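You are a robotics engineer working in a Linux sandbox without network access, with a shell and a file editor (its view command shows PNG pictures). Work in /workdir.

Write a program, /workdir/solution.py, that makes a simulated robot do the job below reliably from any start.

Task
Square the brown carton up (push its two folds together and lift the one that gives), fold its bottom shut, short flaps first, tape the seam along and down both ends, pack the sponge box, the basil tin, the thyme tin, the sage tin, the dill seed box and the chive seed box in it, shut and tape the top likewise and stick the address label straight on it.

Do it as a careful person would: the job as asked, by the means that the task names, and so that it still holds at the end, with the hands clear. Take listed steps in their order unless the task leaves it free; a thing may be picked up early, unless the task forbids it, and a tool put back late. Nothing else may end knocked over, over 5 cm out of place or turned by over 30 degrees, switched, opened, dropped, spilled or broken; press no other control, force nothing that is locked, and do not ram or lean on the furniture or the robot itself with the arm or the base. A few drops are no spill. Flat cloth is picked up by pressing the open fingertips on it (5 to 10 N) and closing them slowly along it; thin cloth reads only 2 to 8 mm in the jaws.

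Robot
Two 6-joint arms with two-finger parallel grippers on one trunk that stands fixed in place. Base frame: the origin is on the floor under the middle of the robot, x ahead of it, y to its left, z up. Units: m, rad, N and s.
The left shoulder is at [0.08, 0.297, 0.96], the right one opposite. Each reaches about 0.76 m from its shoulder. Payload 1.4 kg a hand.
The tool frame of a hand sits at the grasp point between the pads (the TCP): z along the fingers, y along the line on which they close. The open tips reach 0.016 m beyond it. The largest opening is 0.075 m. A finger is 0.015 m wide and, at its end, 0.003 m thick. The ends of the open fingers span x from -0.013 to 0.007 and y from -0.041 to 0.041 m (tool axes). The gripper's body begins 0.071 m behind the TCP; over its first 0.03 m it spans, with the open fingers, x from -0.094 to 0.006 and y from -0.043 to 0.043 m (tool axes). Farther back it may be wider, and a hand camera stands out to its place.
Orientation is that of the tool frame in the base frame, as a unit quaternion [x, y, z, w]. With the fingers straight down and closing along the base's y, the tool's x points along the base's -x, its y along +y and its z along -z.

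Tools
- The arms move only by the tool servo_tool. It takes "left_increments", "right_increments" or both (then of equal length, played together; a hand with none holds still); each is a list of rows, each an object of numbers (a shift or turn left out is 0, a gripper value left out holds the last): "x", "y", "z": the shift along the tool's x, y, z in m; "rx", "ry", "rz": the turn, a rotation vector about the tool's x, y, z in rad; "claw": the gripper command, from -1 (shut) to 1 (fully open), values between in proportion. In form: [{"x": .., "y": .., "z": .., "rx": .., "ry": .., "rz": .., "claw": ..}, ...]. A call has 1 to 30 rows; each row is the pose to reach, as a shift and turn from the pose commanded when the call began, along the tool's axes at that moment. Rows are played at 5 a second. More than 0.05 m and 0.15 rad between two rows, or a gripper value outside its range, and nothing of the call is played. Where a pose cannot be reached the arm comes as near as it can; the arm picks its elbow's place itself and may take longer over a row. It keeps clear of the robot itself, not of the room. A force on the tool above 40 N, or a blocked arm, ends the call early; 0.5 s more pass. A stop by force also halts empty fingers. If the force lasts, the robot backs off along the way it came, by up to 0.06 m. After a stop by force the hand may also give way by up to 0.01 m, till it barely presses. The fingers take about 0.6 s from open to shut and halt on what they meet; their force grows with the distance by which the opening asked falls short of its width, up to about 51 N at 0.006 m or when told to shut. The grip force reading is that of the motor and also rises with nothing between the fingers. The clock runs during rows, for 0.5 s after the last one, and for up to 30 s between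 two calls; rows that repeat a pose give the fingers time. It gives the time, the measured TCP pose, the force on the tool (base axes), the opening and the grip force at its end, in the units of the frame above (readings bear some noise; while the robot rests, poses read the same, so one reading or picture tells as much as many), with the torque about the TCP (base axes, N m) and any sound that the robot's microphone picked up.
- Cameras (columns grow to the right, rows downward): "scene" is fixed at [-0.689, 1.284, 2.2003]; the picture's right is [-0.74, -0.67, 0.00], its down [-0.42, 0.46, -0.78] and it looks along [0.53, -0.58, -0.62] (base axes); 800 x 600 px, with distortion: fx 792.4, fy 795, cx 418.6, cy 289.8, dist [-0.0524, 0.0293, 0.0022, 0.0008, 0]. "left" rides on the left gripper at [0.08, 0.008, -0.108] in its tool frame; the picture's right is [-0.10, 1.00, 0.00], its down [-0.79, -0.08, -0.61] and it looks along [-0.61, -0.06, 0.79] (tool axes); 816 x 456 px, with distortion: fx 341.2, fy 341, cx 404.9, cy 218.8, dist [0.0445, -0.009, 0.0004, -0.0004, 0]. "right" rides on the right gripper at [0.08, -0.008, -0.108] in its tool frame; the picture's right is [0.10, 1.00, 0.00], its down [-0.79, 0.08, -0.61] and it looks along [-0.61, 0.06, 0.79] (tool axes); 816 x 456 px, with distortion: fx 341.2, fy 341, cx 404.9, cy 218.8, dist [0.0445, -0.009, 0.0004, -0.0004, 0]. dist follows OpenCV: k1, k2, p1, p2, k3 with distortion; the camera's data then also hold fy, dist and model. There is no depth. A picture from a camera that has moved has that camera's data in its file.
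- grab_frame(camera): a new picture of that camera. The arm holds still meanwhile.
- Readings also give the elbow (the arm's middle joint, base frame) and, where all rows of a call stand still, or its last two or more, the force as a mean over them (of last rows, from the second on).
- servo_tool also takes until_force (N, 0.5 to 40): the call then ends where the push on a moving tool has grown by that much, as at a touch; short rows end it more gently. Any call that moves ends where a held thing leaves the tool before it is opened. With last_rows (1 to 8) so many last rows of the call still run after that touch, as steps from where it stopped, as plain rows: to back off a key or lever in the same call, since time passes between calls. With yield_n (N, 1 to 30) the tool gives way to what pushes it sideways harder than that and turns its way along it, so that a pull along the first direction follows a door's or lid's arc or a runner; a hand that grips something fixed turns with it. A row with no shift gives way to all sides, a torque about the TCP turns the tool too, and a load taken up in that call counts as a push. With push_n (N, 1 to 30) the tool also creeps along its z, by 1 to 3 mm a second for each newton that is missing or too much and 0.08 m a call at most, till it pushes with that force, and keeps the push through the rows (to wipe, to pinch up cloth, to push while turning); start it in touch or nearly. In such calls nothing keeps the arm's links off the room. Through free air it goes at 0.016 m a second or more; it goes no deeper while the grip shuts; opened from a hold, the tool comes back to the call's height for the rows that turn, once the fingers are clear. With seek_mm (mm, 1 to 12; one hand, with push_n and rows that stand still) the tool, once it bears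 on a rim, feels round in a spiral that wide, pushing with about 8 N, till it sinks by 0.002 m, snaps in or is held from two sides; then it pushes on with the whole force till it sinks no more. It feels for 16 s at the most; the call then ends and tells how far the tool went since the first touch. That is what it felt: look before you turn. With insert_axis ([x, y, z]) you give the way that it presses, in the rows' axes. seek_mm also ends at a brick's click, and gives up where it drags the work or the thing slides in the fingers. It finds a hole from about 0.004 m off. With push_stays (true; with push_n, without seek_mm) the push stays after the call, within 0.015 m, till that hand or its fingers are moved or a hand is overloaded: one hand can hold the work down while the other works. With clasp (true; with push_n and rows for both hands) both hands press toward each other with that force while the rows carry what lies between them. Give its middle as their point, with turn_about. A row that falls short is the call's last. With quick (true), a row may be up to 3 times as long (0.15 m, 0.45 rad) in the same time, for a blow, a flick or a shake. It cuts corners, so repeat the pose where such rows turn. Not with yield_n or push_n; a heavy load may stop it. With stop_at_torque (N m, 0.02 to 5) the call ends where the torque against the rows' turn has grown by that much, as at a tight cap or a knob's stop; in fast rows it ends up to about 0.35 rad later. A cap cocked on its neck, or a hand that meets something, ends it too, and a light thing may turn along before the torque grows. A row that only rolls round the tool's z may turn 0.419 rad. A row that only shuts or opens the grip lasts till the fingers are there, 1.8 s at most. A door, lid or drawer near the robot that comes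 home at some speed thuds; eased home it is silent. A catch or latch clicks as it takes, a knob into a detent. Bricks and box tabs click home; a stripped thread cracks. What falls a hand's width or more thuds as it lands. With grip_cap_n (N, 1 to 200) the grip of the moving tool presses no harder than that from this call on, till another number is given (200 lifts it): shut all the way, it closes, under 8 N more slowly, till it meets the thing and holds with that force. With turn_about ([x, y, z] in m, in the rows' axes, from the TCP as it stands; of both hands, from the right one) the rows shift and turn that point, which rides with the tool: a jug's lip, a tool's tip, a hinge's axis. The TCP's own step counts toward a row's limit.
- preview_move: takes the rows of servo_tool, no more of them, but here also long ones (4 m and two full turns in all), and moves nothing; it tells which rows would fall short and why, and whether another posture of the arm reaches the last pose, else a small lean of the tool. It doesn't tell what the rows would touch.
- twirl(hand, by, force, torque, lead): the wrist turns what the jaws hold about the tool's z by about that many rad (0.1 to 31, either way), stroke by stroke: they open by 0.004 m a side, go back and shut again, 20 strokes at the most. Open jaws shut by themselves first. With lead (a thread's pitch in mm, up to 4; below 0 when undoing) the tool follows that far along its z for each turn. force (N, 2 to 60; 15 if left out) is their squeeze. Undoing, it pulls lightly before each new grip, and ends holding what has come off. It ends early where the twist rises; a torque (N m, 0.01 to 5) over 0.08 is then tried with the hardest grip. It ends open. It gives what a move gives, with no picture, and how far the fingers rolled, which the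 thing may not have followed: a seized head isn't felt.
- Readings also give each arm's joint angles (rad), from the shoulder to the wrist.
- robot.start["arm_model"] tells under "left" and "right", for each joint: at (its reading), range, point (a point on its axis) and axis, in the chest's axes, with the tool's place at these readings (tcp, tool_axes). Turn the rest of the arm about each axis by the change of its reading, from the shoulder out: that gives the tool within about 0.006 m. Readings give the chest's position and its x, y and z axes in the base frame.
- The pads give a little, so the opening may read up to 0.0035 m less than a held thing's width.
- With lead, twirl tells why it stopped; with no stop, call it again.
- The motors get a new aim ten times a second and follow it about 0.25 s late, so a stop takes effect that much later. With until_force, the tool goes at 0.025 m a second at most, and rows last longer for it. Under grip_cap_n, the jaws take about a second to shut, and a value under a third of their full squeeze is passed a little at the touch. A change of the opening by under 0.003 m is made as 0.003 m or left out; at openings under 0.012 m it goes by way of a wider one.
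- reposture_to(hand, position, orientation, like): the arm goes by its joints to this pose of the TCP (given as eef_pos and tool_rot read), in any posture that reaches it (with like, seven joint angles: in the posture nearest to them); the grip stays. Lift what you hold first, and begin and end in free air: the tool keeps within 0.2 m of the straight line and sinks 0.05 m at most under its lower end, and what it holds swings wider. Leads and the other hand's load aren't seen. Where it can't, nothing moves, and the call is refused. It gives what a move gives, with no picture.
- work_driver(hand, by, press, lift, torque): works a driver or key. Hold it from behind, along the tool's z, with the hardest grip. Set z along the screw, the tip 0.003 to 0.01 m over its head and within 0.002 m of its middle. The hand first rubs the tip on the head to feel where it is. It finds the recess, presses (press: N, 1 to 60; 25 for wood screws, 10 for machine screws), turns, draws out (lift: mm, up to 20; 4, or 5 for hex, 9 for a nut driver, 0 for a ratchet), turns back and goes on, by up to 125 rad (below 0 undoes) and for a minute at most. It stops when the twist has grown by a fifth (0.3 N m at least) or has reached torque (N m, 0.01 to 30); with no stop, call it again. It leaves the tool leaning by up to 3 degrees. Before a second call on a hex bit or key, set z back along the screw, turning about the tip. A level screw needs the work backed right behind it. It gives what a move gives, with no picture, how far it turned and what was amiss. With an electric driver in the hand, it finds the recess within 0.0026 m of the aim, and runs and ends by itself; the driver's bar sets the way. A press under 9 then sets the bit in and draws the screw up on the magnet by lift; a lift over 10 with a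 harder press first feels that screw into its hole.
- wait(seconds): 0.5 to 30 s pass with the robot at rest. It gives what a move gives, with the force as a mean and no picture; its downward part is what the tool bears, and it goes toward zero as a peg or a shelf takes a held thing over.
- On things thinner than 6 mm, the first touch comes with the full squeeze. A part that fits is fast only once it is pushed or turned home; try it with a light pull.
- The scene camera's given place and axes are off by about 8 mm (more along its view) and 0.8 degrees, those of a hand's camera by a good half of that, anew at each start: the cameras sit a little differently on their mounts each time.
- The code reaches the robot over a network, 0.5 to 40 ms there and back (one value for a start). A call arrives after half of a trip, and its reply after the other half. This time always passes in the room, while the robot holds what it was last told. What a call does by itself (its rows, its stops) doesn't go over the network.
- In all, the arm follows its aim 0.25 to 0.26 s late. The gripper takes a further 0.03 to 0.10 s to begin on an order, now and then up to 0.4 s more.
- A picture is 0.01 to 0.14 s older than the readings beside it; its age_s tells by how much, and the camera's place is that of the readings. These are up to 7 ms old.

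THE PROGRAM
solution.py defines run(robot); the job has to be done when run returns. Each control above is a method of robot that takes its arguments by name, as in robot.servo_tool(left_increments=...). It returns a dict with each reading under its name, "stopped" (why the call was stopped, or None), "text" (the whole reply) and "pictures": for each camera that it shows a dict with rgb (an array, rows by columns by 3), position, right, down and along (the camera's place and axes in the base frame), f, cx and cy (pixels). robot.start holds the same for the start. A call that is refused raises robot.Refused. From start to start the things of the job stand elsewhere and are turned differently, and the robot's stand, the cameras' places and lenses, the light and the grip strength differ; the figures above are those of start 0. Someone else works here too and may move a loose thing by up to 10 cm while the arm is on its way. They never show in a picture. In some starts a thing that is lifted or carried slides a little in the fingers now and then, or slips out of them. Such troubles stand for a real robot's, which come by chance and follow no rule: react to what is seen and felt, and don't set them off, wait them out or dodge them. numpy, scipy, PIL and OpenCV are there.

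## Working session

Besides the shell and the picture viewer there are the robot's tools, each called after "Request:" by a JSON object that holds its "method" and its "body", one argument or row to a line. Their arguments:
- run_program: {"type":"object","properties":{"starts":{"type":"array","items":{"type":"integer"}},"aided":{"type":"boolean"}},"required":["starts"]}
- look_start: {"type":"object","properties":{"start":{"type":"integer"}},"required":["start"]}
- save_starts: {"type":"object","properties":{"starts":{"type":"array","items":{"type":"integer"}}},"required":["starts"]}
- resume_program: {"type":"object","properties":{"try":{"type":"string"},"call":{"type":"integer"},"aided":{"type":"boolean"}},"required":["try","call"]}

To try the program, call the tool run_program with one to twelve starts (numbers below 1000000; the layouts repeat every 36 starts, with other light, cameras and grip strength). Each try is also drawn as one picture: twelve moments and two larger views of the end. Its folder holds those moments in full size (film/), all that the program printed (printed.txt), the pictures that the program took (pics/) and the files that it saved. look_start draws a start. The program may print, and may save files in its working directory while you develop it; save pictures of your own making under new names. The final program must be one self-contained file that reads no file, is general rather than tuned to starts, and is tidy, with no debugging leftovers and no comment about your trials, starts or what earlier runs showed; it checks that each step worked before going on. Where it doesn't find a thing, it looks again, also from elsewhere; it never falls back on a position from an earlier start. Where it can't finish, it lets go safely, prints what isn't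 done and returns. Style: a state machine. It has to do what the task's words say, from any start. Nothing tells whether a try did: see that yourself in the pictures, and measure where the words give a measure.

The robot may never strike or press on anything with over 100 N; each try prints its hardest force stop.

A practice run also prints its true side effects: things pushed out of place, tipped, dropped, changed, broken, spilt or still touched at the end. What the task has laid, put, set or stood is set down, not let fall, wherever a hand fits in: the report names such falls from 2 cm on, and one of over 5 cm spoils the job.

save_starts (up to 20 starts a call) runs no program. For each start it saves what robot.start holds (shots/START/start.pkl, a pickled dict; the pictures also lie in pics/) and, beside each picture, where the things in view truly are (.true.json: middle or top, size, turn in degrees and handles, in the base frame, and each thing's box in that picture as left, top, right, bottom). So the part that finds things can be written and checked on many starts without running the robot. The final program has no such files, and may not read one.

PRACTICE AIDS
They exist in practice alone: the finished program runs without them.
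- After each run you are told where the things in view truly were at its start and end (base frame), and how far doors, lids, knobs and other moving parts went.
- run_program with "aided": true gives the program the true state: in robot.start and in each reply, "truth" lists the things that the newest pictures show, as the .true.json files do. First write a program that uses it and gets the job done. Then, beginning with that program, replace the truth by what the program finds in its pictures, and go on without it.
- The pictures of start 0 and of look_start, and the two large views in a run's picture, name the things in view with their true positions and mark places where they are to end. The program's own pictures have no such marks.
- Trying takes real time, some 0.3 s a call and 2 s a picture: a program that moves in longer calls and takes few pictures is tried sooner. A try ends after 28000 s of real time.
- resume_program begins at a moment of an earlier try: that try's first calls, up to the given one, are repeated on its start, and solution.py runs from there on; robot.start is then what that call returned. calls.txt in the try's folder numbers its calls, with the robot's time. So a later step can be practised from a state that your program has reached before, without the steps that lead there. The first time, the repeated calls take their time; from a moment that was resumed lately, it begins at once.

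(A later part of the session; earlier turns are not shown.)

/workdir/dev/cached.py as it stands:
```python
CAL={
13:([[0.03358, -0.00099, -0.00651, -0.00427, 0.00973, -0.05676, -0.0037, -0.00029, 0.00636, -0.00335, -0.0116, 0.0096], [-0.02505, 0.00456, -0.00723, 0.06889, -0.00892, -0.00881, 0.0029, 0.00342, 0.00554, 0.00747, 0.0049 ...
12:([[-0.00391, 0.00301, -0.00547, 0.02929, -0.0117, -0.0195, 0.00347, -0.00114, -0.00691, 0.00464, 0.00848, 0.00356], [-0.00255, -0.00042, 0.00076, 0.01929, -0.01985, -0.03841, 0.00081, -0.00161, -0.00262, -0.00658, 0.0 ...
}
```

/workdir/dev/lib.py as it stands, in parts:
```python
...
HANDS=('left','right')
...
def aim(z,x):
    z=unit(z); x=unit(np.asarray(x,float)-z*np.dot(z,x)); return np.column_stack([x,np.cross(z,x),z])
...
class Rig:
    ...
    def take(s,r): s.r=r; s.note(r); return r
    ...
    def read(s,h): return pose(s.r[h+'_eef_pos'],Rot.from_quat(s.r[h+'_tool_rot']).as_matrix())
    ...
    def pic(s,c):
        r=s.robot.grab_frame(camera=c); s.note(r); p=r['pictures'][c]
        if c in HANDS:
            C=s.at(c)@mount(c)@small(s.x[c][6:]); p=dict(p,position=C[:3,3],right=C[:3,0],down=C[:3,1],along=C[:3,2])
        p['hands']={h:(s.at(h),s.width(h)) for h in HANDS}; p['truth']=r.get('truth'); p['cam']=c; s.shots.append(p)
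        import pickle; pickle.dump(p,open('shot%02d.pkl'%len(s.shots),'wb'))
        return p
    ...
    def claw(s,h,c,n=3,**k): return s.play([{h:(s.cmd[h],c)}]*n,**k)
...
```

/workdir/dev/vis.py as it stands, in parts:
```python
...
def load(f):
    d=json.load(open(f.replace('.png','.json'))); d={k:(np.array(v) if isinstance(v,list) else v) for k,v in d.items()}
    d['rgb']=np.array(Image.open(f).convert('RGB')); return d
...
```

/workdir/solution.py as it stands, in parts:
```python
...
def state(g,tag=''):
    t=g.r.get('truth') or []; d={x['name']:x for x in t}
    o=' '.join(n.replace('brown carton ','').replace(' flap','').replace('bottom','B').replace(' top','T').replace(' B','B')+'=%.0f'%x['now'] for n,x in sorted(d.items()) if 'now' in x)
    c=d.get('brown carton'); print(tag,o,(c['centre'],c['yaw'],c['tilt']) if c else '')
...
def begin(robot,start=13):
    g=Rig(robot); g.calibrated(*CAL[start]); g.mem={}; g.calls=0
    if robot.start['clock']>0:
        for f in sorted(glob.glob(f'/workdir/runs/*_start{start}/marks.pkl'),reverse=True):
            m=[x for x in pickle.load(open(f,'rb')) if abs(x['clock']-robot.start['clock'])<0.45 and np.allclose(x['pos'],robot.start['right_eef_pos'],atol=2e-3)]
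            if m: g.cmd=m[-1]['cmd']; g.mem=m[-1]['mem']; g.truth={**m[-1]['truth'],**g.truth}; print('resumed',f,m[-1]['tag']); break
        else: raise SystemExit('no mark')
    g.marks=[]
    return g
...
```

View /tmp/m.png

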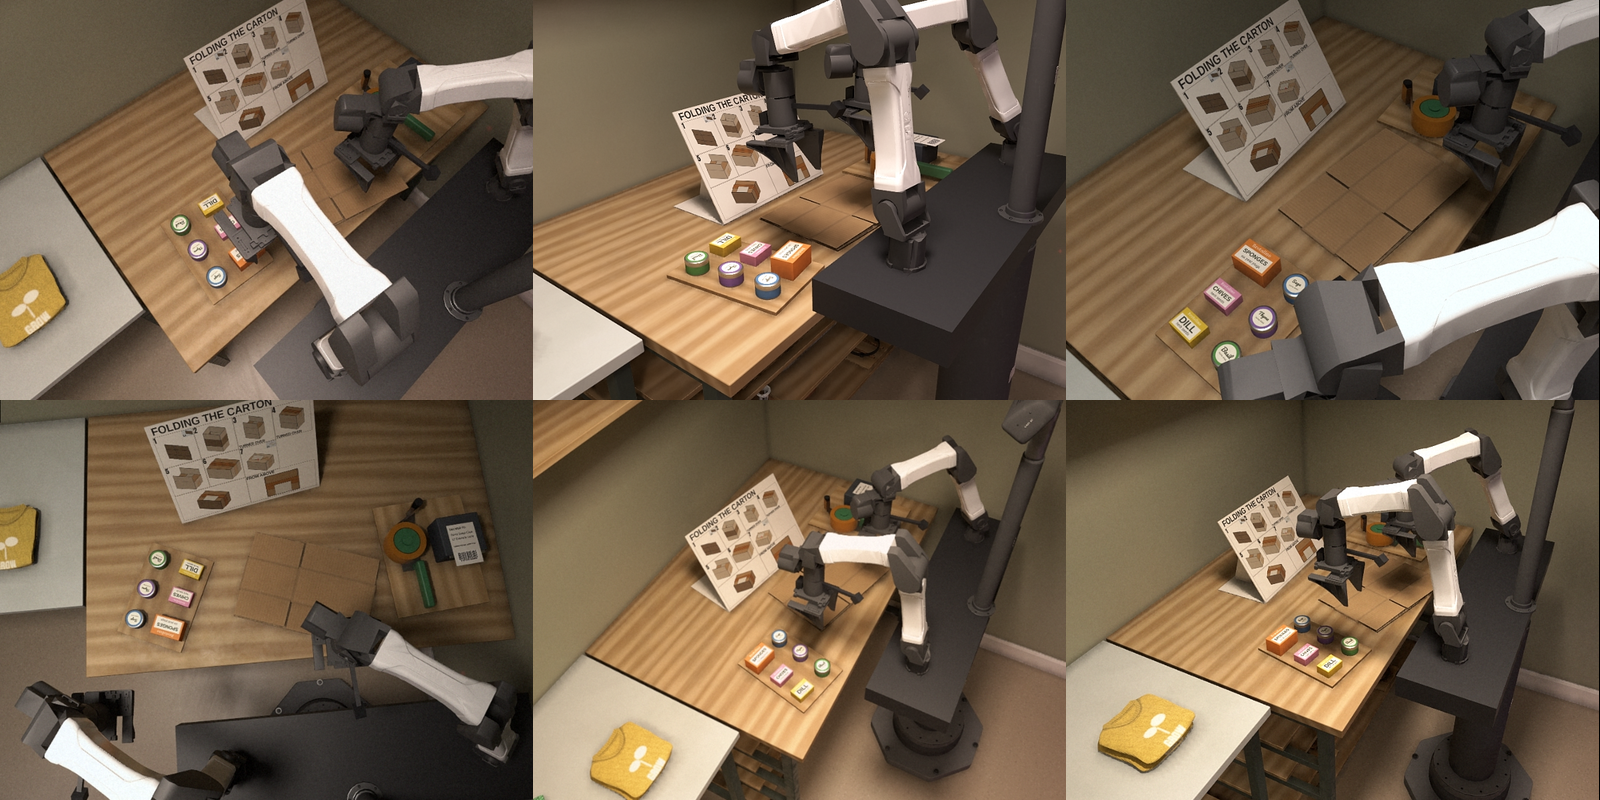

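```bash
mkdir -p /workdir/src; cd /workdir; cat > src/a_geometry.py <<'E'
"""Square up a carton, tape its bottom, pack it, tape its top and label it."""
import itertools
import re
from dataclasses import dataclass, field

import cv2
import numpy as np
from scipy.linalg import block_diag
from scipy.optimize import least_squares
from scipy.spatial.distance import cdist
from scipy.spatial.transform import Rotation

# ------------------------------------------------------------------ geometry

rad, deg, norm = np.radians, np.degrees, np.linalg.norm
X, Y, Z = np.eye(3)


def vec(*values):
    return np.array(values, float)


def unit(v):
    return np.asarray(v, float) / norm(v)


def wrap(angle, period=2 * np.pi):
    return (angle + period / 2) % period - period / 2


def rot(v):
    return Rotation.from_rotvec(v).as_matrix()


def rotvec(R):
    return Rotation.from_matrix(R).as_rotvec()


def Rx(a):
    c, s = np.cos(a), np.sin(a)
    return np.array([[1.0, 0, 0], [0, c, -s], [0, s, c]])


def Ry(a):
    c, s = np.cos(a), np.sin(a)
    return np.array([[c, 0, s], [0, 1.0, 0], [-s, 0, c]])


def Rz(a):
    c, s = np.cos(a), np.sin(a)
    return np.array([[c, -s, 0], [s, c, 0], [0, 0, 1.0]])


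def axes(z, x):
    """The orientation with this z axis whose x axis is nearest to x."""
    z = unit(z)
    x = unit(np.asarray(x, float) - z * np.dot(z, x))
    return np.column_stack([x, np.cross(z, x), z])


def pose(p=(0, 0, 0), R=np.eye(3)):
    T = np.eye(4)
    T[:3, :3], T[:3, 3] = R, p
    return T


def nudge(x):
    """The pose given by a shift and a rotation vector."""
    return pose(x[:3], rot(x[3:6]))


def inv(T):
    return pose(-T[:3, :3].T @ T[:3, 3], T[:3, :3].T)


def apply(T, points):
    return np.asarray(points, float) @ T[:3, :3].T + T[:3, 3]


def shifted(T, d):
    return pose(T[:3, 3] + d, T[:3, :3])


def raised(T, height):
    return shifted(T, Z * height)


def yaw_of(T):
    return np.arctan2(T[1, 0], T[0, 0])


def apart(A, B):
    """Distance and angle between two poses."""
    cosine = (np.trace(A[:3, :3].T @ B[:3, :3]) - 1) / 2
    return norm(A[:3, 3] - B[:3, 3]), np.arccos(np.clip(cosine, -1, 1))


def blend(A, B, t):
    turn = rotvec(A[:3, :3].T @ B[:3, :3])
    return pose(A[:3, 3] + (B[:3, 3] - A[:3, 3]) * t, A[:3, :3] @ rot(turn * t))


def grid(*ranges):
    return np.array(list(itertools.product(*ranges)), float)


def balls(points, radius=0.0):
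    """Spheres as rows of x, y, z, radius."""
    points = np.atleast_2d(points)
    return np.c_[points, np.full(len(points), radius)]


def carried(T, spheres):
    return np.c_[apply(T, spheres[:, :3]), spheres[:, 3]]


def box_distance(points, T, half):
    """Signed distance of points from the box with pose T."""
    d = np.abs((points - T[:3, 3]) @ T[:3, :3]) - half
    return norm(np.maximum(d, 0), axis=1) + np.minimum(d.max(1), 0)


E
cat > src/b_arms.py <<'E'
# ------------------------------------------------------------------ the arms

LEFT, RIGHT = HANDS = ('left', 'right')
SIDE = {LEFT: 1.0, RIGHT: -1.0}
OTHER = {LEFT: RIGHT, RIGHT: LEFT}
DOWN = np.diag([-1.0, 1.0, -1.0])
LIMITS = np.array([[-2.58, 3.02], [-1.536, 2.06], [0.035, 3.054], [-1.536, 1.536], [0.035, 3.107], [-2.06, 2.06]])
UPPER_ARM, FOREARM, WRIST_LINK = 0.264, vec(-0.06, 0, 0.245), 0.074
WRIST_TO_TCP = vec(0.044, 0, 0.1663)
FINGERTIP = vec(0, 0, 0.016)
JAW = 0.075
STIFFNESS = vec(350, 350, 300, 11, 10.5, 11)
LEVERS = vec(0.45, 0.45, 0.35, 0.25, 0.2, 0.15)


def shoulder(hand):
    return vec(0.06, 0.3 * SIDE[hand], 0.96)


def chain(hand, q):
    """The joints' places, the wrist link's orientation and the tool pose."""
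    mirror = -SIDE[hand]
    A = Rz(mirror * q[0])
    top = shoulder(hand) + 0.02 * A[:, 0]
    elbow = top + A @ Ry(q[1])[:, 2] * UPPER_ARM
    knuckle = elbow + A @ Ry(q[1] + q[2]) @ FOREARM
    link = A @ Ry(q[1] + q[2] + q[3])
    wrist = knuckle + link[:, 2] * WRIST_LINK
    R = link @ Rx(mirror * (q[4] - np.pi / 2)) @ Rz(mirror * q[5])
    return (top, elbow, knuckle, wrist), link, pose(wrist + R @ WRIST_TO_TCP, R)


def forward(hand, q):
    return chain(hand, q)[2]


def inverse(hand, T):
    """Joint angles for a tool pose, and how far they keep from their limits."""
    mirror, R = -SIDE[hand], T[:3, :3]
    wrist = T[:3, 3] - R @ WRIST_TO_TCP - shoulder(hand)
    azimuth = np.arctan2(wrist[1], wrist[0])
    M = Rz(-azimuth) @ R
    pitch = wrap(np.arctan2(M[0, 2], M[2, 2]) - 2.1) + 2.1
    out = np.hypot(*wrist[:2]) - 0.02 - WRIST_LINK * np.sin(pitch)
    up = wrist[2] - WRIST_LINK * np.cos(pitch)
    a, b, d = UPPER_ARM, norm(FOREARM), np.hypot(out, up)
    bend = np.arccos(np.clip((d * d - a * a - b * b) / (2 * a * b), -1, 1))
    lift = np.arctan2(out, up) - np.arctan2(b * np.sin(bend), a + b * np.cos(bend))
    elbow = bend + np.arctan2(-FOREARM[0], FOREARM[2])
    swing = np.arcsin(np.clip(-M[1, 2], -1, 1))
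    q = vec(mirror * azimuth, lift, elbow, pitch - lift - elbow, mirror * swing + np.pi / 2,
            mirror * np.arctan2(M[1, 0], M[1, 1]))
    return q, min((q - LIMITS[:, 0]).min(), (LIMITS[:, 1] - q).min(), (a + b - 0.002 - d) * 10)


def joint_axes(hand, q):
    (top, elbow, knuckle, wrist), link, T = chain(hand, q)
    mirror, across = -SIDE[hand], link[:, 1]
    origins = np.array([shoulder(hand), top, elbow, knuckle, wrist, wrist])
    return origins, np.array([mirror * Z, across, across, across, mirror * link[:, 0], mirror * T[:3, 2]]), T


def torques(hand, q, point, force):
    origins, directions, _ = joint_axes(hand, q)
    return np.cross(directions, point - origins) @ force


def droop(hand, q):
    """What the arm's own weight bends each joint beyond its reading."""
    origins, directions, T = joint_axes(hand, q)
    centres = np.r_[(origins[1:4] + origins[2:5]) / 2, [origins[4], origins[4] + T[:3, :3] @ vec(0.005, 0, 0.07)]]
    weights = 9.81 * vec(1.4, 1.0, 0.45, 0.4, 0.75) * (np.arange(1, 6) >= np.arange(6)[:, None])
    moments = weights @ centres - weights.sum(1)[:, None] * origins
    torque = (np.cross(Z, moments) * directions).sum(1)
    return rad(vec(0, 0.03, 0.03, 0.3, 0.3, 0) * torque + vec(0, 0.05, 0.1, 0.15, 0.15, 0.15) * np.tanh(torque / 0.05))


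def pressing(hand, T, force, point=FINGERTIP):
    """The pose to command so that the soft arm stands at T while a point of the tool exerts a force."""
    q = inverse(hand, T)[0]
    bent = q + torques(hand, q, apply(T, point), np.asarray(force, float)) / STIFFNESS
    return forward(hand, bent) @ inv(forward(hand, q)) @ T


def reachable(hand, T):
    """T itself, or the pose nearest to it that the arm can take."""
    q, margin = inverse(hand, T)
    if margin > 0.008:
        return T

    def miss(q):
        P = forward(hand, q)
        return np.r_[P[:3, 3] - T[:3, 3], 0.08 * rotvec(P[:3, :3] @ T[:3, :3].T)]

    low, high = LIMITS[:, 0] + 0.008, LIMITS[:, 1] - 0.008
    low[2] = 0.45
    return forward(hand, least_squares(miss, np.clip(q, low + 1e-4, high - 1e-4), bounds=(low, high), max_nfev=12).x)


def hand_shape(width):
    steps = np.linspace(0, 1, 7)[:, None]
    edges = [vec(x0, side * (width / 2 + y0), 0.016) * (1 - steps) + vec(x1, side * (width / 2 + y1), -0.056) * steps
             for side in (-1, 1) for x0, x1 in ((0.007, 0.007), (-0.004, -0.045), (-0.014, -0.096))
             for y0, y1 in ((0, 0), (0.003, 0.028))]
    slide = 0.045 + 0.28 * width
    plate = grid(np.linspace(-0.094, 0.006, 5), np.linspace(-slide, slide, 5), (-0.06, -0.086))
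    return np.r_[balls(np.concatenate(edges)), balls(plate),
                 balls(grid([-0.044], [0], (-0.11, -0.14, -0.17)), 0.032),
                 balls(grid((0, 0.025, 0.05), [0], [-0.123]), 0.012), balls(vec(0.088, 0, -0.12), 0.028)]


def arm_shape(hand, q):
    """Spheres around the links, without the hand."""
    (top, elbow, knuckle, wrist), link, T = chain(hand, q)
    steps = np.linspace(0, 1, 7)[:, None]
    return T, np.r_[balls(top + (elbow - top) * steps[2:], 0.05), balls(elbow + (knuckle - elbow) * steps[1:], 0.045),
                    balls(wrist - link[:, 0] * vec(0, 0.04, 0.07)[:, None], 0.036),
                    balls((knuckle + wrist) / 2 - link[:, 0] * 0.06, 0.036)]


def camera_mount(hand):
    side = SIDE[hand]
    return pose((0.08, 0.008 * side, -0.1077), axes((-0.609, -0.059 * side, 0.791), (-0.097 * side, 0.9953, 0)))


E
cat > src/c_rig.py <<'E'
# ------------------------------------------------------------------ moving

TABLE = 0.74
ROW_TIME = 0.2


class Trouble(Exception):
    """A step did not work."""


class Rig:
    """Both arms, in calibrated poses, and what they must keep clear of."""

    def __init__(self, robot):
        self.robot = robot
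        self.reply = robot.start
        self.offsets = {hand: np.zeros(12) for hand in HANDS}
        self.origin = np.zeros(3)
        self.aim = {hand: self.at(hand) for hand in HANDS}
        self.loads = {hand: np.zeros((0, 4)) for hand in HANDS}
        self.obstacles = {'table': (pose((0.7, 0, TABLE - 0.3)), vec(0.5, 1.2, 0.3)),
                          'stand': (pose((0, 0, 0.6)), vec(0.15, 0.5, 0.3))}
        self.random = np.random.default_rng(0)

    def calibrate(self, offsets, origin):
        told = {hand: self.told(hand, self.aim[hand]) for hand in HANDS}
        self.offsets, self.origin = dict(zip(HANDS, offsets)), origin
        self.aim = {hand: self.true(hand, told[hand]) for hand in HANDS}

    def true(self, hand, T):
        """Where the tool is when the motors read T."""
        q = inverse(hand, T)[0]
        bent = q + self.offsets[hand][:6] + droop(hand, q)
        return shifted(forward(hand, bent) @ inv(forward(hand, q)) @ T, self.origin)

    def told(self, hand, T):
        """What the motors read when the tool is at T."""
        guess = T
        for _ in range(3):
            guess = guess @ inv(self.true(hand, guess)) @ T
        return guess

    def reading(self, hand):
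        return pose(self.reply[hand + '_eef_pos'], Rotation.from_quat(self.reply[hand + '_tool_rot']).as_matrix())

    def at(self, hand):
        return self.true(hand, self.reading(hand))

    def width(self, hand):
        return self.reply[hand + '_gripper_width']

    def force(self, hand):
        return np.array(self.reply[hand + '_contact_force'])

    def margin(self, hand, T):
        """How far the joints keep from their limits with the tool at T."""
        return inverse(hand, self.told(hand, T))[1]

    def play(self, rows, claw=None, **options):
        """Play rows of {hand: pose}; false if the robot stopped early."""
        for first in range(0, len(rows), 30):
            part = rows[first:first + 30]
            sent = {hand: [reachable(hand, self.told(hand, row[hand])) for row in part] for hand in part[0]}
            increments = {}
            for hand, poses in sent.items():
                back = inv(self.told(hand, self.aim[hand]))
                steps = [np.r_[D[:3, 3], rotvec(D[:3, :3])].tolist() for D in (back @ T for T in poses)]
                grip = {'claw': float(claw[hand])} if claw and hand in claw else {}
                increments[hand + '_increments'] = [dict(zip(('x', 'y', 'z', 'rx', 'ry', 'rz'), s), **grip) for s in steps]
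            self.reply = self.robot.servo_tool(**increments, **options)
            short = re.search(r'out of reach.*?row (\d+)', self.reply['text'])
            for hand, poses in sent.items():
                last = poses[int(short.group(1)) - 1 if short else -1]
                self.aim[hand] = self.at(hand) if self.reply['stopped'] else self.true(hand, last)
            if self.reply['stopped'] or short:
                return False
        return True

    def move(self, goals, speed=0.1, turn=0.5, dwell=0, **options):
        """Move the hands together in straight lines through {hand: pose or poses}."""
        goals = {hand: goal if isinstance(goal, list) else [goal] for hand, goal in goals.items()}
        rows, last = [], {hand: self.aim[hand] for hand in goals}
        for index in range(max(map(len, goals.values()))):
            goal = {hand: poses[min(index, len(poses) - 1)] for hand, poses in goals.items()}
            seconds = max(max(vec(*apart(last[hand], goal[hand])) / (speed, turn)) for hand in goals)
            count = max(1, int(np.ceil(seconds / ROW_TIME - 0.01)))
            rows += [{hand: blend(last[hand], goal[hand], k / count) for hand in goals} for k in range(1, count + 1)]
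            last = goal
        return self.play(rows + [last] * dwell, **options)

    def grip(self, hand, opening, **options):
        """Set the jaws to an opening in metres; 0 shuts them."""
        return self.play([{hand: self.aim[hand]}] * 4, claw={hand: claw_for(opening)}, **options)

    def shape(self, hand, q, width=None):
        T, links = arm_shape(hand, q)
        tool = np.r_[hand_shape(self.width(hand) if width is None else width), self.loads[hand]]
        return np.r_[links, carried(T, tool)]

    def clearance(self, hand, q, width=None, ignore=(), other=None):
        """The least distance of an arm from the obstacles and from the other arm's spheres."""
        spheres = self.shape(hand, q, width)
        gaps = [(box_distance(spheres[:, :3], *box) - spheres[:, 3]).min()
                for name, box in self.obstacles.items() if name not in ignore]
        if other is not None:
            gaps.append((cdist(spheres[:, :3], other[:, :3]) - spheres[:, 3:] - other[:, 3]).min() - 0.01)
        return min(gaps)

    def standing(self, hand):
        return self.shape(hand, inverse(hand, self.at(hand))[0])

    def plan(self, hand, start, goal, width):
        """Joint waypoints from start to goal that keep clear of everything, or None."""
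        other = self.standing(OTHER[hand])
        ends = [(q, self.clearance(hand, q, width, other=other)) for q in (start, goal)]

        def length(a, b):
            return norm((a - b) * LEVERS, axis=-1)

        def free(a, b):
            for q in np.linspace(a, b, int(length(a, b) / 0.015) + 2)[1:]:
                need = min(0.035, *(gap + 0.15 * length(q, end) for end, gap in ends)) - 0.004
                if self.clearance(hand, q, width, other=other) < need:
                    return False
            return True

        if free(start, goal):
            return [start, goal]
        trees = [[start]], [[goal]]
        low = np.maximum(np.minimum(start, goal) - 0.9, LIMITS[:, 0] + 0.09)
        high = np.minimum(np.maximum(start, goal) + 0.9, LIMITS[:, 1] - 0.09)
        for attempt in range(1500):
            grown, far = trees[attempt % 2], trees[1 - attempt % 2]
            sample = self.random.uniform(low, high)
            branch = min(grown, key=lambda path: length(path[-1], sample))
            q = branch[-1] + (sample - branch[-1]) * min(1, 0.12 / length(branch[-1], sample))
            if not free(branch[-1], q):
                continue
            grown.append(branch + [q])
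            near = min(far, key=lambda path: length(path[-1], q))
            if free(q, near[-1]):
                path = (grown[-1] + near[::-1])[::-1 if attempt % 2 else 1]
                short = [start]
                while len(path) > 1:
                    skip = next(k for k in range(len(path) - 1, 0, -1) if k == 1 or free(path[0], path[k]))
                    path = path[skip:]
                    short.append(path[0])
                return short
        return None

    def travel(self, hand, T, opening=None, speed=0.22):
        """Take a hand through free air to T, setting its jaws on the way."""
        T = self.true(hand, reachable(hand, self.told(hand, T)))
        width = max(self.width(hand), opening or 0)
        path = self.plan(hand, inverse(hand, self.aim[hand])[0], inverse(hand, T)[0], width)
        if path is None:
            raise Trouble(f'no free way for the {hand} hand')
        rows = []
        for a, b in zip(path, path[1:]):
            fine = [forward(hand, q) for q in np.linspace(a, b, 21)]
            seconds = 20 * max(max(vec(*apart(A, B)) / (speed, 3 * speed)) for A, B in zip(fine, fine[1:]))
            pace = np.ones(int(seconds / ROW_TIME) + 3)
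            pace[[1, -2]], pace[[0, -1]] = 0.7, 0.35
            rows += [{hand: forward(hand, a + (b - a) * t)} for t in np.cumsum(pace) / pace.sum()]
        if not self.play(rows, claw=None if opening is None else {hand: claw_for(opening)}):
            raise Trouble(f'the {hand} hand was stopped on its way')


def claw_for(opening):
    return float(np.clip(2 * opening / JAW - 1, -1, 1))


E
cat > dev/dev.py <<'E'
# ---- development overlay
import pickle,glob,time
np.set_printoptions(precision=4, suppress=True, linewidth=200)
V=vec
def small(x): return nudge(x)
class DevRig(Rig):
    def __init__(s,robot):
        s.truth={}; s.n=0; s.mem={}; s.marks=[]; Rig.__init__(s,robot); s.note(robot.start)
    def note(s,r):
        for t in r.get('truth') or []: s.truth[t['name']]=t
    def play(s,rows,**k):
        for h in rows[0]:
            m=min(s.margin(h,r[h]) for r in rows[::3]+rows[-1:])
            if m<0: print('  unreachable',h,round(m,3),inverse(h,min((r[h] for r in rows),key=lambda T:inverse(h,T)[1]))[0])
        ok=Rig.play(s,rows,**k); s.note(s.reply)
        if not ok: print('  STOP',s.reply['clock'],s.reply['stopped'],[f'{x}: {s.reply[x]}' for x in s.reply if 'reach' in x])
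        if s.reply.get('sound'): print('  sound',s.reply['clock'],s.reply['sound'])
        return ok
    def pic(s,c,tag=''):
        r=s.robot.grab_frame(camera=c); s.note(r); p=r['pictures'][c]
        if c in HANDS:
            C=s.at(c)@camera_mount(c)@nudge(s.offsets[c][6:]); p=dict(p,position=C[:3,3],right=C[:3,0],down=C[:3,1],along=C[:3,2])
        p['hands']={h:(s.at(h),s.width(h)) for h in HANDS}; p['truth']=r.get('truth'); p['cam']=c; p['tag']=str(tag); s.n+=1; s.fresh=r.get('truth')
        pickle.dump(p,open('shot%02d.pkl'%s.n,'wb')); return p
    def show(s,tag='',hands=HANDS):
        for h in hands:
            T=s.at(h); C=s.aim[h]
            print(f"{tag} {h} p={T[:3,3].round(3)} err={np.round((T[:3,3]-C[:3,3])*1e3)} rot={np.round(deg(rotvec(T[:3,:3]@C[:3,:3].T)))} F={s.force(h)} w={s.width(h)}")
    def gap(s,h,T,width=0.0,ignore=('carton',)):
        sp=s.shape(h,inverse(h,T)[0],width); d={n:(box_distance(sp[:,:3],*b)-sp[:,3]).min() for n,b in s.obstacles.items() if n not in ignore}
        n=min(d,key=d.get); return n,round(d[n]*1e3)
def state(g,tag=''):
    t=g.reply.get('truth') or []; d={x['name']:x for x in t}
    o=' '.join(n.replace('brown carton ','').replace(' flap','').replace(' bottom','B').replace(' top','T').replace(' wall','W')+'=%.0f'%x['now'] for n,x in sorted(d.items()) if 'now' in x)
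    c=d.get('brown carton'); print(tag,o,(c['centre'],c['yaw'],c['tilt']) if c else '')
def carton_frame(g):
    t=g.truth['brown carton']; return pose([*t['centre'][:2],TABLE],Rz(rad(t['yaw']+90)))
def tip(C,p,R,off=FINGERTIP): return C@pose(p,R)@pose(-V(*off))
def world13(g):
    o=g.obstacles
    for n,t in g.truth.items():
        if n.endswith((' tin',' box','board')): o[n]=(pose(t['centre'],Rz(rad(t['yaw']))),V(*t['size'])/2)
    o['gun']=(pose((0.465,-0.31,0.778)),V(0.095,0.063,0.029)); o['handle']=(pose((0.32,-0.33,0.778)),V(0.065,0.013,0.018))
    o['feeder']=(pose((0.42,-0.449,0.787)),V(0.08,0.06,0.038))
    o['poster']=(pose((0.79,0.05,0.9)),V(0.15,0.22,0.17)); o['wall']=(pose((0.5,-0.8,1.2)),V(1,0.18,1))
def begin(robot,start=13):
    g=DevRig(robot); g.calibrate(np.array(CAL[start][0]),V(*CAL[start][1]))
    if robot.start['clock']>0:
        for f in sorted(glob.glob(f'/workdir/runs/*_start{start}/marks.pkl'),reverse=True):
            m=[x for x in pickle.load(open(f,'rb')) if abs(x['clock']-robot.start['clock'])<0.45 and np.allclose(x['pos'],robot.start['right_eef_pos'],atol=2e-3)]
            if m:
                m=m[-1]; g.aim=m['cmd']; g.mem=m['mem']; g.truth={**m['truth'],**g.truth}; print(' resumed',f[14:17],m['tag']); world13(g)
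                g.obstacles=m.get('obstacles',g.obstacles); g.loads=m.get('loads',g.loads); break
        else: raise SystemExit('no mark')
    else: world13(g)
    return g
def mark(g,tag):
    g.marks.append(pickle.loads(pickle.dumps(dict(tag=tag,clock=g.reply['clock'],pos=g.reply['right_eef_pos'],cmd=g.aim,mem=g.mem,truth=g.truth,obstacles=g.obstacles,loads=g.loads)))); pickle.dump(g.marks,open('marks.pkl','wb')); print('MARK',tag,g.reply['clock'])
def lookat(h,eye,target,roll):
    f=unit(V(*target)-V(*eye)); return pose(eye,axes(f,np.cross(Z+1e-3*X,f))@Rz(roll))@inv(camera_mount(h))
def peek(g,h,eye,target,tag=''):
    """camera at eye with the target in the free part of the picture"""
    other=g.standing(OTHER[h]); best=[]
    for a in np.arange(0,6.28,0.2):
        T=lookat(h,eye,target,a)@camera_mount(h)@pose(R=Rx(-0.3))@inv(camera_mount(h)); q,m=inverse(h,T)
        best.append((min(m-0.08,0)*3+min(g.clearance(h,q,other=other),0.04)*10-0.02*norm(q-inverse(h,g.aim[h])[0]),a,T))
    sc,a,T=max(best,key=lambda x:x[0]); g.travel(h,T); return g.pic(h,tag)
E
cat > dev/mk.sh <<'E'
#!/bin/bash
cd /workdir; cat src/[a-c]_*.py dev/cached.py dev/dev.py "$@" > solution.py
E
cat > dev/flip.py <<'E'
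def clasp(h,C,phi,turn=0.0,gap=0.0,F=0.0,tau=rad(58),off=(0,0,0)):
    s=SIDE[h]; z=V(np.cos(tau),-s*np.sin(tau),0); x=V(-np.sin(tau),-s*np.cos(tau),0)
    T=C@pose(R=Ry(turn))@pose(V(0,s*(0.1135+gap),0)+off,Ry(phi)@axes(z,x))@pose((-0.007,0,-0.016))
    return pressing(h,T,C[:3,:3]@V(0,-s*F,0.0),(0.007,0,0.016))
def flip(g,xy,yaw,z0,z1,xy1=None,phi=rad(35),off=(0,0,0),w=0.05):
    xy1=xy if xy1 is None else xy1
    at=lambda z,t=0,yw=yaw:pose((*(V(*xy)*(1-t)+V(*xy1)*t),TABLE+z),Rz(yw*(1-t)))
    both=lambda C,**k:{h:clasp(h,C,phi,off=off,**k) for h in HANDS}
    for P in (both(at(z0),gap=0.02),both(at(z1,1),turn=np.pi/2,gap=0.02)): print([(g.gap(h,P[h],w),round(g.margin(h,P[h]),2)) for h in HANDS])
    for h,T in both(at(z0+0.03),gap=0.035).items(): g.travel(h,T,w)
    g.move(both(at(z0),gap=0.02),speed=0.08)
    g.move(both(at(z0),F=6),speed=0.04,dwell=2); g.show('clasp'); state(g)
    P=[both(at(z,t),turn=t*np.pi/2,F=6) for z,t in ((z0+0.03,0),(0.15,0.2),(0.165,0.4),(0.165,0.6),(0.155,0.8),(z1+0.015,1))]
    g.move({h:[p[h] for p in P] for h in HANDS},speed=0.08,dwell=1); g.show('turned'); state(g); g.pic('scene')
    g.move(both(at(z1-0.002,1),turn=np.pi/2,F=6),speed=0.03,dwell=1); g.show('down'); state(g)
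    g.move(both(at(z1,1),turn=np.pi/2,gap=0.02),speed=0.05); state(g)
    g.move(both(at(z1+0.03,1),turn=np.pi/2,gap=0.04))
E
cat > dev/e10.py <<'E'
def run(robot):
    g=begin(robot); C=carton_frame(g); g.obstacles['carton']=(raised(C,0.08),V(0.125,0.12,0.08))
    flip(g,C[:2,3]+C[:2,1]*-0.008,yaw_of(C),0.0785,0.125,(0.42,0.0),off=(0,0,0.03))
    g.obstacles['carton']=(pose((0.42,0,TABLE+0.125)),V(0.08,0.115,0.125))
    for h in HANDS: g.travel(h,pose((0.36,0.24*SIDE[h],1.0),DOWN))
    g.pic('scene'); state(g); mark(g,'stood')
E
dev/mk.sh dev/flip.py dev/e10.py; python3 - <<'E'
exec(open('/workdir/solution.py').read())
import sys; sys.path.insert(0,'/workdir/dev')
o={}; exec(open('/workdir/dev/lib.py').read()+open('/workdir/dev/cal.py').read(),o)
for h in HANDS:
    q=vec(.3,.5,1.3,.9,1.2,-.7); print(abs(forward(h,q)-o['fk'](h,q)).max(),abs(inverse(h,forward(h,q))[0]-q).max(),abs(droop(h,q)-o['droop'](h,q)).max(),abs(camera_mount(h)-o['mount'](h)).max(),abs(pressing(h,forward(h,q),vec(1,2,3),(0,0,.012))-o['loaded'](h,forward(h,q),vec(1,2,3))).max())
E
```

```text
0.0 3.3306690738754696e-16 1.9922214919421144e-18 0.0 0.0
0.0 3.3306690738754696e-16 1.9922214919421144e-18 0.0 0.0
```

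Request:
{"method": "resume_program", "body": {
  "try": "016_start13",
  "call": 26,
  "aided": true
}}

```text
start 13: the program ran to its end; ended at 74 s after 12 calls; force stops 0; side effects: none; picture: runs/031_start13/film.png
truly, at the start (base frame, m): brown carton middle [0.397, 0.074, 0.742], turned -80.0 degrees; sponge box middle [0.458, 0.271, 0.77], turned 175.0 degrees; brown carton inside top [0.353, 0.067, 0.818], turned -80.0 degrees; basil tin middle [0.385, 0.453, 0.765], turned 164.0 degrees; thyme tin middle [0.373, 0.366, 0.765], turned 172.0 degrees; sage tin middle [0.361, 0.279, 0.765], turned -180.0 degrees; dill seed box middle [0.482, 0.442, 0.761], turned 169.0 degrees; chive seed box middle [0.471, 0.36, 0.761], turned 172.0 degrees; address label middle [0.402, -0.449, 0.824], turned -90.0 degrees; brown carton front bottom flap middle [0.309, 0.059, 0.742], turned to 0.0 degrees (shut 90.0, open 0.0); brown carton left bottom flap middle [0.307, 0.094, 0.748], turned to 0.0 degrees (shut 90.0, open 0.0); brown carton back bottom flap middle [0.334, -0.089, 0.751], turned to 0.0 degrees (shut 90.0, open 0.0); goods board middle [0.423, 0.359, 0.744], turned 172.0 degrees; brown carton left wall middle [0.391, 0.109, 0.748], turned to 2.0 degrees (shut 90.0, open 0.0); brown carton back wall middle [0.422, -0.074, 0.751], turned to 178.0 degrees (shut 90.0, open 0.0); brown carton left top flap middle [0.474, 0.123, 0.748], turned to 0.0 degrees (shut 90.0, open 0.0)
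truly, at the end (base frame, m): brown carton middle [0.398, -0.026, 0.742], turned -79.0 degrees; sponge box middle [0.458, 0.272, 0.77], turned 175.0 degrees; basil tin middle [0.385, 0.453, 0.765], turned 164.0 degrees; thyme tin middle [0.373, 0.366, 0.765], turned 172.0 degrees; sage tin middle [0.362, 0.279, 0.765], turned -180.0 degrees; dill seed box middle [0.482, 0.442, 0.761], turned 170.0 degrees; chive seed box middle [0.471, 0.361, 0.761], turned 172.0 degrees; address label middle [0.402, -0.449, 0.824], turned -90.0 degrees; brown carton back bottom flap middle [0.321, -0.097, 0.885], turned to 0.0 degrees (shut 90.0, open 0.0); brown carton right bottom flap middle [0.341, -0.179, 0.812], turned to -0.0 degrees (shut 90.0, open 0.0); brown carton back wall middle [0.408, -0.08, 0.885], turned to 111.9 degrees (shut 90.0, open 0.0); brown carton right wall middle [0.425, -0.163, 0.813], turned to 68.1 degrees (shut 90.0, open 0.0); green tape gun middle [0.417, -0.301, 0.778], turned 12.0 degrees; brown carton back top flap middle [0.495, -0.063, 0.884], turned to 1.6 degrees (shut 90.0, open 0.0); brown carton left wall middle [0.381, 0.057, 0.814], turned to 68.1 degrees (shut 90.0, open 0.0); brown carton left top flap middle [0.465, 0.073, 0.814], turned to 0.0 degrees (shut 90.0, open 0.0)
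truly, parts that move: brown carton front bottom flap turns from 90 (shut) to 0 (open) degrees: 0 at the start, 0 to 0 on the way, 0 at the end; brown carton left bottom flap turns from 90 (shut) to 0 (open) degrees: 0 at the start, 0 to 0 on the way, 0 at the end; brown carton back bottom flap turns from 90 (shut) to 0 (open) degrees: 0 at the start, 0 to 0 on the way, 0 at the end; brown carton left wall turns from 90 (shut) to 0 (open) degrees: 2 at the start, 2 to 90.1 on the way, 68.1 at the end; brown carton back wall turns from 90 (shut) to 0 (open) degrees: 178 at the start, 89.9 to 178 on the way, 111.9 at the end; brown carton left top flap turns from 90 (shut) to 0 (open) degrees: 0 at the start, 0 to 0 on the way, 0 at the end; brown carton right wall turns from 90 (shut) to 0 (open) degrees: 85 at the start, 68.1 to 90.1 on the way, 68.1 at the end; brown carton right bottom flap turns from 90 (shut) to 0 (open) degrees: -0 at the start, -0 to -0 on the way, -0 at the end
 resumed 016 over
[(('sage tin', 16), np.float64(0.19)), (('gun', -28), np.float64(0.32))]
[(('sponge box', 3), np.float64(0.09)), (('gun', -4), np.float64(0.11))]
clasp left p=[0.385 0.093 0.853] err=[-1. -0. -1.] rot=[0. 0. 0.] F=[-1.7  3.6  4.5] w=0.0499
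clasp right p=[ 0.427 -0.161  0.866] err=[ 6. -3. 13.] rot=[ 1. -8.  1.] F=[ 2.6 -5.3  9.8] w=0.0492
 backW=90 leftB=0 leftT=0 leftW=90 rightB=-0 rightT=-0 rightW=90 ([0.412, -0.036, 0.742], -82.0, 0)
turned left p=[0.453 0.126 0.885] err=[ 0. -0. -1.] rot=[ 0. -0. -0.] F=[-4.6 -0.9  0.2] w=0.0499
turned right p=[ 0.467 -0.123  0.915] err=[14.  3. 29.] rot=[ 7. -3. -4.] F=[ 3.   0.4 13.2] w=0.0495
 backT=10 backW=91 leftB=0 leftT=0 leftW=89 rightB=-0 rightT=-0 rightW=89 ([0.401, -0.025, 0.745], -80.0, 4)
down left p=[0.452 0.127 0.871] err=[-1.  0.  2.] rot=[0. 0. 0.] F=[-0.9 -0.2  2.3] w=0.0499
down right p=[ 0.47  -0.121  0.912] err=[17.  6. 43.] rot=[11. -2. -6.] F=[ 0.2 -0.5 21.3] w=0.049
 backT=10 backW=90 leftB=0 leftT=0 leftW=90 rightB=-0 rightT=0 rightW=90 ([0.401, -0.025, 0.746], -80.0, 5)
 backB=0 backT=13 backW=100 leftT=0 leftW=80 rightB=-0 rightT=0 rightW=80 ([0.4, -0.026, 0.746], -80.0, 5)
  unreachable left -0.046 [-0.0833  1.0006  1.2515  1.6     0.6097  1.4515]
  unreachable right -0.03 [-0.0833  1.0006  1.2515  1.6     0.6097  1.4515]
 backB=0 backT=2 backW=112 leftW=68 rightB=-0 rightT=-1 rightW=68 ([0.398, -0.026, 0.742], -79.0, 0)
MARK stood 73.7
```

```bash
cd /workdir; ls runs/031_start13/film; cat > dev/fm.py <<'E'
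import sys,glob
from PIL import Image,ImageDraw
run=sorted(glob.glob(f'/workdir/runs/{sys.argv[1]}*'))[-1]; crop=tuple(map(int,sys.argv[2].split(','))); ks=list(map(int,sys.argv[3:])) or range(12)
fs=sorted(glob.glob(run+'/film/*.png')); w=400; ims=[]
for k in ks:
    im=Image.open(fs[k]).convert('RGB').crop(crop); im=im.resize((w,int(im.height*w/im.width)),Image.BICUBIC); ImageDraw.Draw(im).text((3,3),fs[k].split('/')[-1],fill=(255,255,0)); ims.append(im)
c=min(4,len(ims)) if len(ims)!=6 else 3; h=ims[0].height; W=Image.new('RGB',(w*c,h*((len(ims)+c-1)//c)))
for i,im in enumerate(ims): W.paste(im,((i%c)*w,(i//c)*h))
W.save('/tmp/m.png')
E
python3 dev/fm.py 031 180,130,520,440 4 5 6 7 8 9
```

```text
00_43s.png
01_43s.png
02_43s.png
03_50s.png
04_58s.png
05_58s.png
06_58s.png
07_69s.png
08_74s.png
09_74s.png
10_74s.png
11_74s.png
```

View /tmp/m.png

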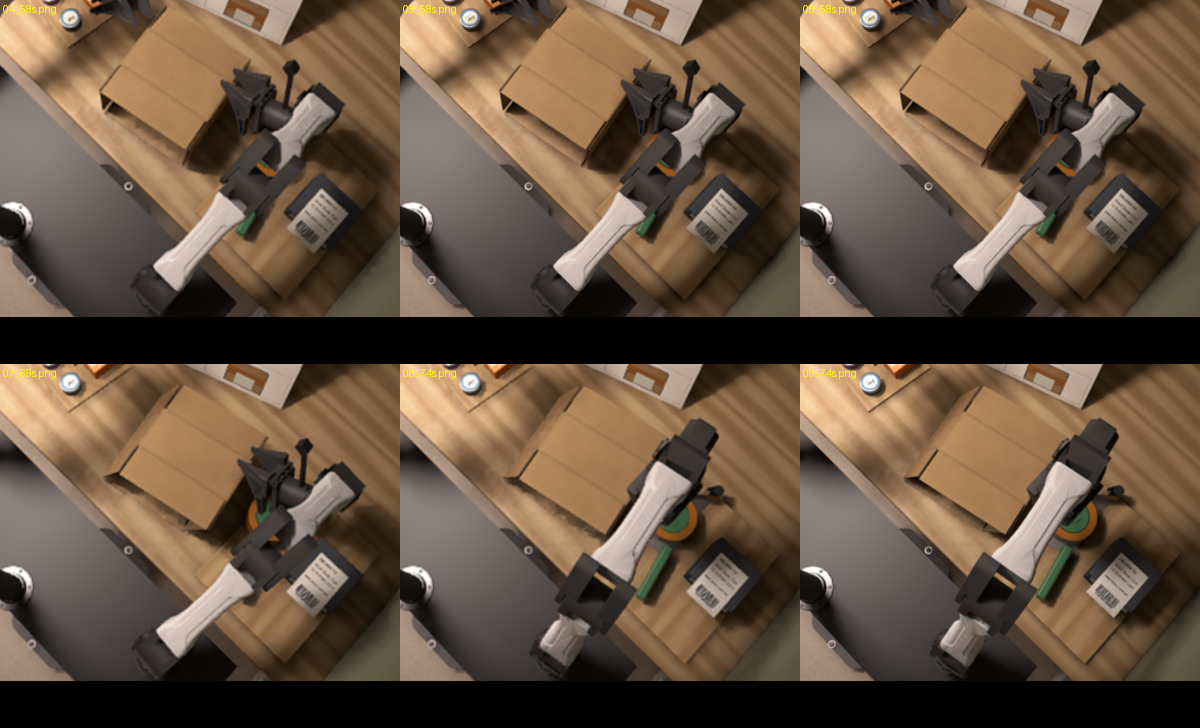

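```bash
cd /workdir; cat > /tmp/scan.py <<'E'
exec(open('/workdir/solution.py').read())
for tau in (15,25,35,45):
  for cx,cy,yaw in ((0.38,0,0),(0.45,0,0),(0.52,0,0),(0.45,0.1,0),(0.45,0.1,10)):
    s=''
    for zc in (0.09,0.15):
        C=pose((cx,cy,TABLE+zc),Rz(rad(yaw)))
        s+=' '+''.join('#' if min(inverse(h,clasp(h,C,rad(p),tau=rad(tau)))[1] for h in HANDS)>0.03 else '.' for p in range(0,151,10))
    print(tau,cx,cy,yaw,s)
E
python3 /tmp/scan.py; cat > dev/e11.py <<'E'
def run(robot):
    g=begin(robot)
    for k in range(6):
        g.reply=robot.wait(seconds=[0.5,2,4,8,20,30][k]); state(g,g.reply['clock'])
E
dev/mk.sh dev/e11.py
```

```text
15 0.38 0 0  ...##########... ..##########....
15 0.45 0 0  ..##########.... ..#########.....
15 0.52 0 0  ..#########..... .#########......
15 0.45 0.1 0  ...###....##.... ..####....#.....
15 0.45 0.1 10  ...########..... ..########......
25 0.38 0 0  ...###########.. ..###########...
25 0.45 0 0  ...#########.... ..##########....
25 0.52 0 0  ..#########..... .##########.....
25 0.45 0.1 0  ..##########.... ..#########.....
25 0.45 0.1 10  ...########..... ..#########.....
35 0.38 0 0  ...###########.. ..###########...
35 0.45 0 0  ..###########... ..##########....
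35 0.52 0 0  ..#########..... .##########.....
35 0.45 0.1 0  ..##########.... .##########.....
35 0.45 0.1 10  ...#########.... ..#########.....
45 0.38 0 0  ...############. ..############..
45 0.45 0 0  ..###########... .############...
45 0.52 0 0  .###########.... .##########.....
45 0.45 0.1 0  ..##########.... .###########....
45 0.45 0.1 10  ...#########.... ..##########....
```

Request:
{"method": "resume_program", "body": {
  "try": "016_start13",
  "call": 26,
  "aided": true
}}

```text
start 13: the program ran to its end; ended at 110 s after 6 calls; force stops 0; side effects: none; picture: runs/032_start13/film.png
truly, at the start (base frame, m): brown carton middle [0.397, 0.074, 0.742], turned -80.0 degrees; sponge box middle [0.458, 0.271, 0.77], turned 175.0 degrees; brown carton inside top [0.353, 0.067, 0.818], turned -80.0 degrees; basil tin middle [0.385, 0.453, 0.765], turned 164.0 degrees; thyme tin middle [0.373, 0.366, 0.765], turned 172.0 degrees; sage tin middle [0.361, 0.279, 0.765], turned -180.0 degrees; dill seed box middle [0.482, 0.442, 0.761], turned 169.0 degrees; chive seed box middle [0.471, 0.36, 0.761], turned 172.0 degrees; address label middle [0.402, -0.449, 0.824], turned -90.0 degrees; brown carton front bottom flap middle [0.309, 0.059, 0.742], turned to 0.0 degrees (shut 90.0, open 0.0); brown carton left bottom flap middle [0.307, 0.094, 0.748], turned to 0.0 degrees (shut 90.0, open 0.0); brown carton back bottom flap middle [0.334, -0.089, 0.751], turned to 0.0 degrees (shut 90.0, open 0.0); goods board middle [0.423, 0.359, 0.744], turned 172.0 degrees; brown carton left wall middle [0.391, 0.109, 0.748], turned to 2.0 degrees (shut 90.0, open 0.0); brown carton back wall middle [0.422, -0.074, 0.751], turned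 to 178.0 degrees (shut 90.0, open 0.0); brown carton left top flap middle [0.474, 0.123, 0.748], turned to 0.0 degrees (shut 90.0, open 0.0)
truly, at the end (base frame, m): brown carton middle [0.409, -0.024, 0.742], turned -82.0 degrees; sponge box middle [0.458, 0.272, 0.77], turned 175.0 degrees; basil tin middle [0.385, 0.453, 0.765], turned 164.0 degrees; thyme tin middle [0.373, 0.366, 0.765], turned 172.0 degrees; sage tin middle [0.362, 0.279, 0.765], turned -180.0 degrees; dill seed box middle [0.482, 0.442, 0.761], turned 170.0 degrees; chive seed box middle [0.471, 0.361, 0.761], turned 172.0 degrees; address label middle [0.402, -0.449, 0.824], turned -90.0 degrees; green tape gun middle [0.406, -0.313, 0.778], turned 0.0 degrees; brown carton right wall middle [0.426, -0.141, 0.818], turned to 85.0 degrees (shut 90.0, open 0.0); brown carton right bottom flap middle [0.342, -0.153, 0.818], turned to -0.0 degrees (shut 90.0, open 0.0); brown carton right top flap middle [0.51, -0.13, 0.818], turned to -0.0 degrees (shut 90.0, open 0.0); goods board middle [0.423, 0.359, 0.744], turned 172.0 degrees; tape board middle [0.407, -0.381, 0.744], turned -90.0 degrees; label feeder middle [0.428, -0.449, 0.786], turned -90.0 degrees; brown carton back wall middle [0.411, -0.037, 0.895], turned to 95.0 degrees (shut 90.0, open 0.0)
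truly, parts that move: brown carton front bottom flap turns from 90 (shut) to 0 (open) degrees: 0 at the start, 0 to 0 on the way, 0 at the end; brown carton left bottom flap turns from 90 (shut) to 0 (open) degrees: 0 at the start, 0 to 0 on the way, 0 at the end; brown carton back bottom flap turns from 90 (shut) to 0 (open) degrees: 0 at the start, 0 to 0 on the way, 0 at the end; brown carton left wall turns from 90 (shut) to 0 (open) degrees: 2 at the start, 2 to 2 on the way, 2 at the end; brown carton back wall turns from 90 (shut) to 0 (open) degrees: 178 at the start, 95 to 178 on the way, 95 at the end; brown carton left top flap turns from 90 (shut) to 0 (open) degrees: 0 at the start, 0 to 0 on the way, 0 at the end; brown carton right wall turns from 90 (shut) to 0 (open) degrees: 85 at the start, 85 to 85 on the way, 85 at the end; brown carton right bottom flap turns from 90 (shut) to 0 (open) degrees: -0 at the start, -0 to -0 on the way, -0 at the end
 resumed 016 over
43.7 backW=95 rightB=-0 rightT=-0 rightW=85 ([0.409, -0.024, 0.742], -82.0, 0)
46.2 backW=95 rightB=-0 rightT=-0 rightW=85 ([0.409, -0.024, 0.742], -82.0, 0)
50.8 backW=95 rightB=-0 rightT=-0 rightW=85 ([0.409, -0.024, 0.742], -82.0, 0)
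59.3 backW=95 rightB=-0 rightT=-0 rightW=85 ([0.409, -0.024, 0.742], -82.0, 0)
79.8 backW=95 rightB=-0 rightT=-0 rightW=85 ([0.409, -0.024, 0.742], -82.0, 0)
110.3 backW=95 rightB=-0 rightT=-0 rightW=85 ([0.409, -0.024, 0.742], -82.0, 0)
```

```bash
cd /workdir; cat > dev/flip.py <<'E'
def clasp(h,C,phi,turn=0.0,gap=0.0,F=0.0,tau=rad(32),off=(0,0,0)):
    s=SIDE[h]; z=V(np.cos(tau),-s*np.sin(tau),0); x=V(-np.sin(tau),-s*np.cos(tau),0)
    T=C@pose(R=Ry(turn))@pose(V(0,s*(0.1135+gap),0)+off,Ry(phi)@axes(z,x))@pose((-0.007,0,-0.016))
    return pressing(h,T,C[:3,:3]@V(0,-s*F,0.0),(0.007,0,0.016))
def flip(g,xy,yaw,z0,z1,xy1=None,phi=rad(27),off=(0,0,0),w=0.05,F=7):
    xy1=xy if xy1 is None else xy1
    at=lambda z,t=0,yw=yaw:pose((*(V(*xy)*(1-t)+V(*xy1)*t),TABLE+z),Rz(yw*(1-t)))
    both=lambda C,**k:{h:clasp(h,C,phi,off=off,**k) for h in HANDS}
    for P in (both(at(z0),gap=0.02),both(at(z1,1),turn=np.pi/2,gap=0.02)): print([(g.gap(h,P[h],w),round(g.margin(h,P[h]),2)) for h in HANDS])
    for h,T in both(at(z0+0.02),gap=0.03).items(): g.travel(h,T,w)
    g.move(both(at(z0),gap=0.015),speed=0.08)
    g.move(both(at(z0),F=F),speed=0.04,dwell=2); g.show('clasp'); state(g)
    g.move(both(at(z0+0.03),F=F),speed=0.05); g.show('lift'); state(g); g.pic('scene')
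    P=[both(at(z,t),turn=t*np.pi/2,F=F) for z,t in ((0.15,0.2),(0.165,0.4),(0.165,0.6),(0.155,0.8),(z1+0.015,1))]
    g.move({h:[p[h] for p in P] for h in HANDS},speed=0.08,dwell=1); g.show('turned'); state(g); g.pic('scene')
    g.move(both(at(z1-0.002,1),turn=np.pi/2,F=F),speed=0.03,dwell=1); state(g)
    g.move(both(at(z1,1),turn=np.pi/2,gap=0.02),speed=0.05); state(g)
E
dev/mk.sh dev/flip.py dev/e10.py
```

```text
(no output)
```

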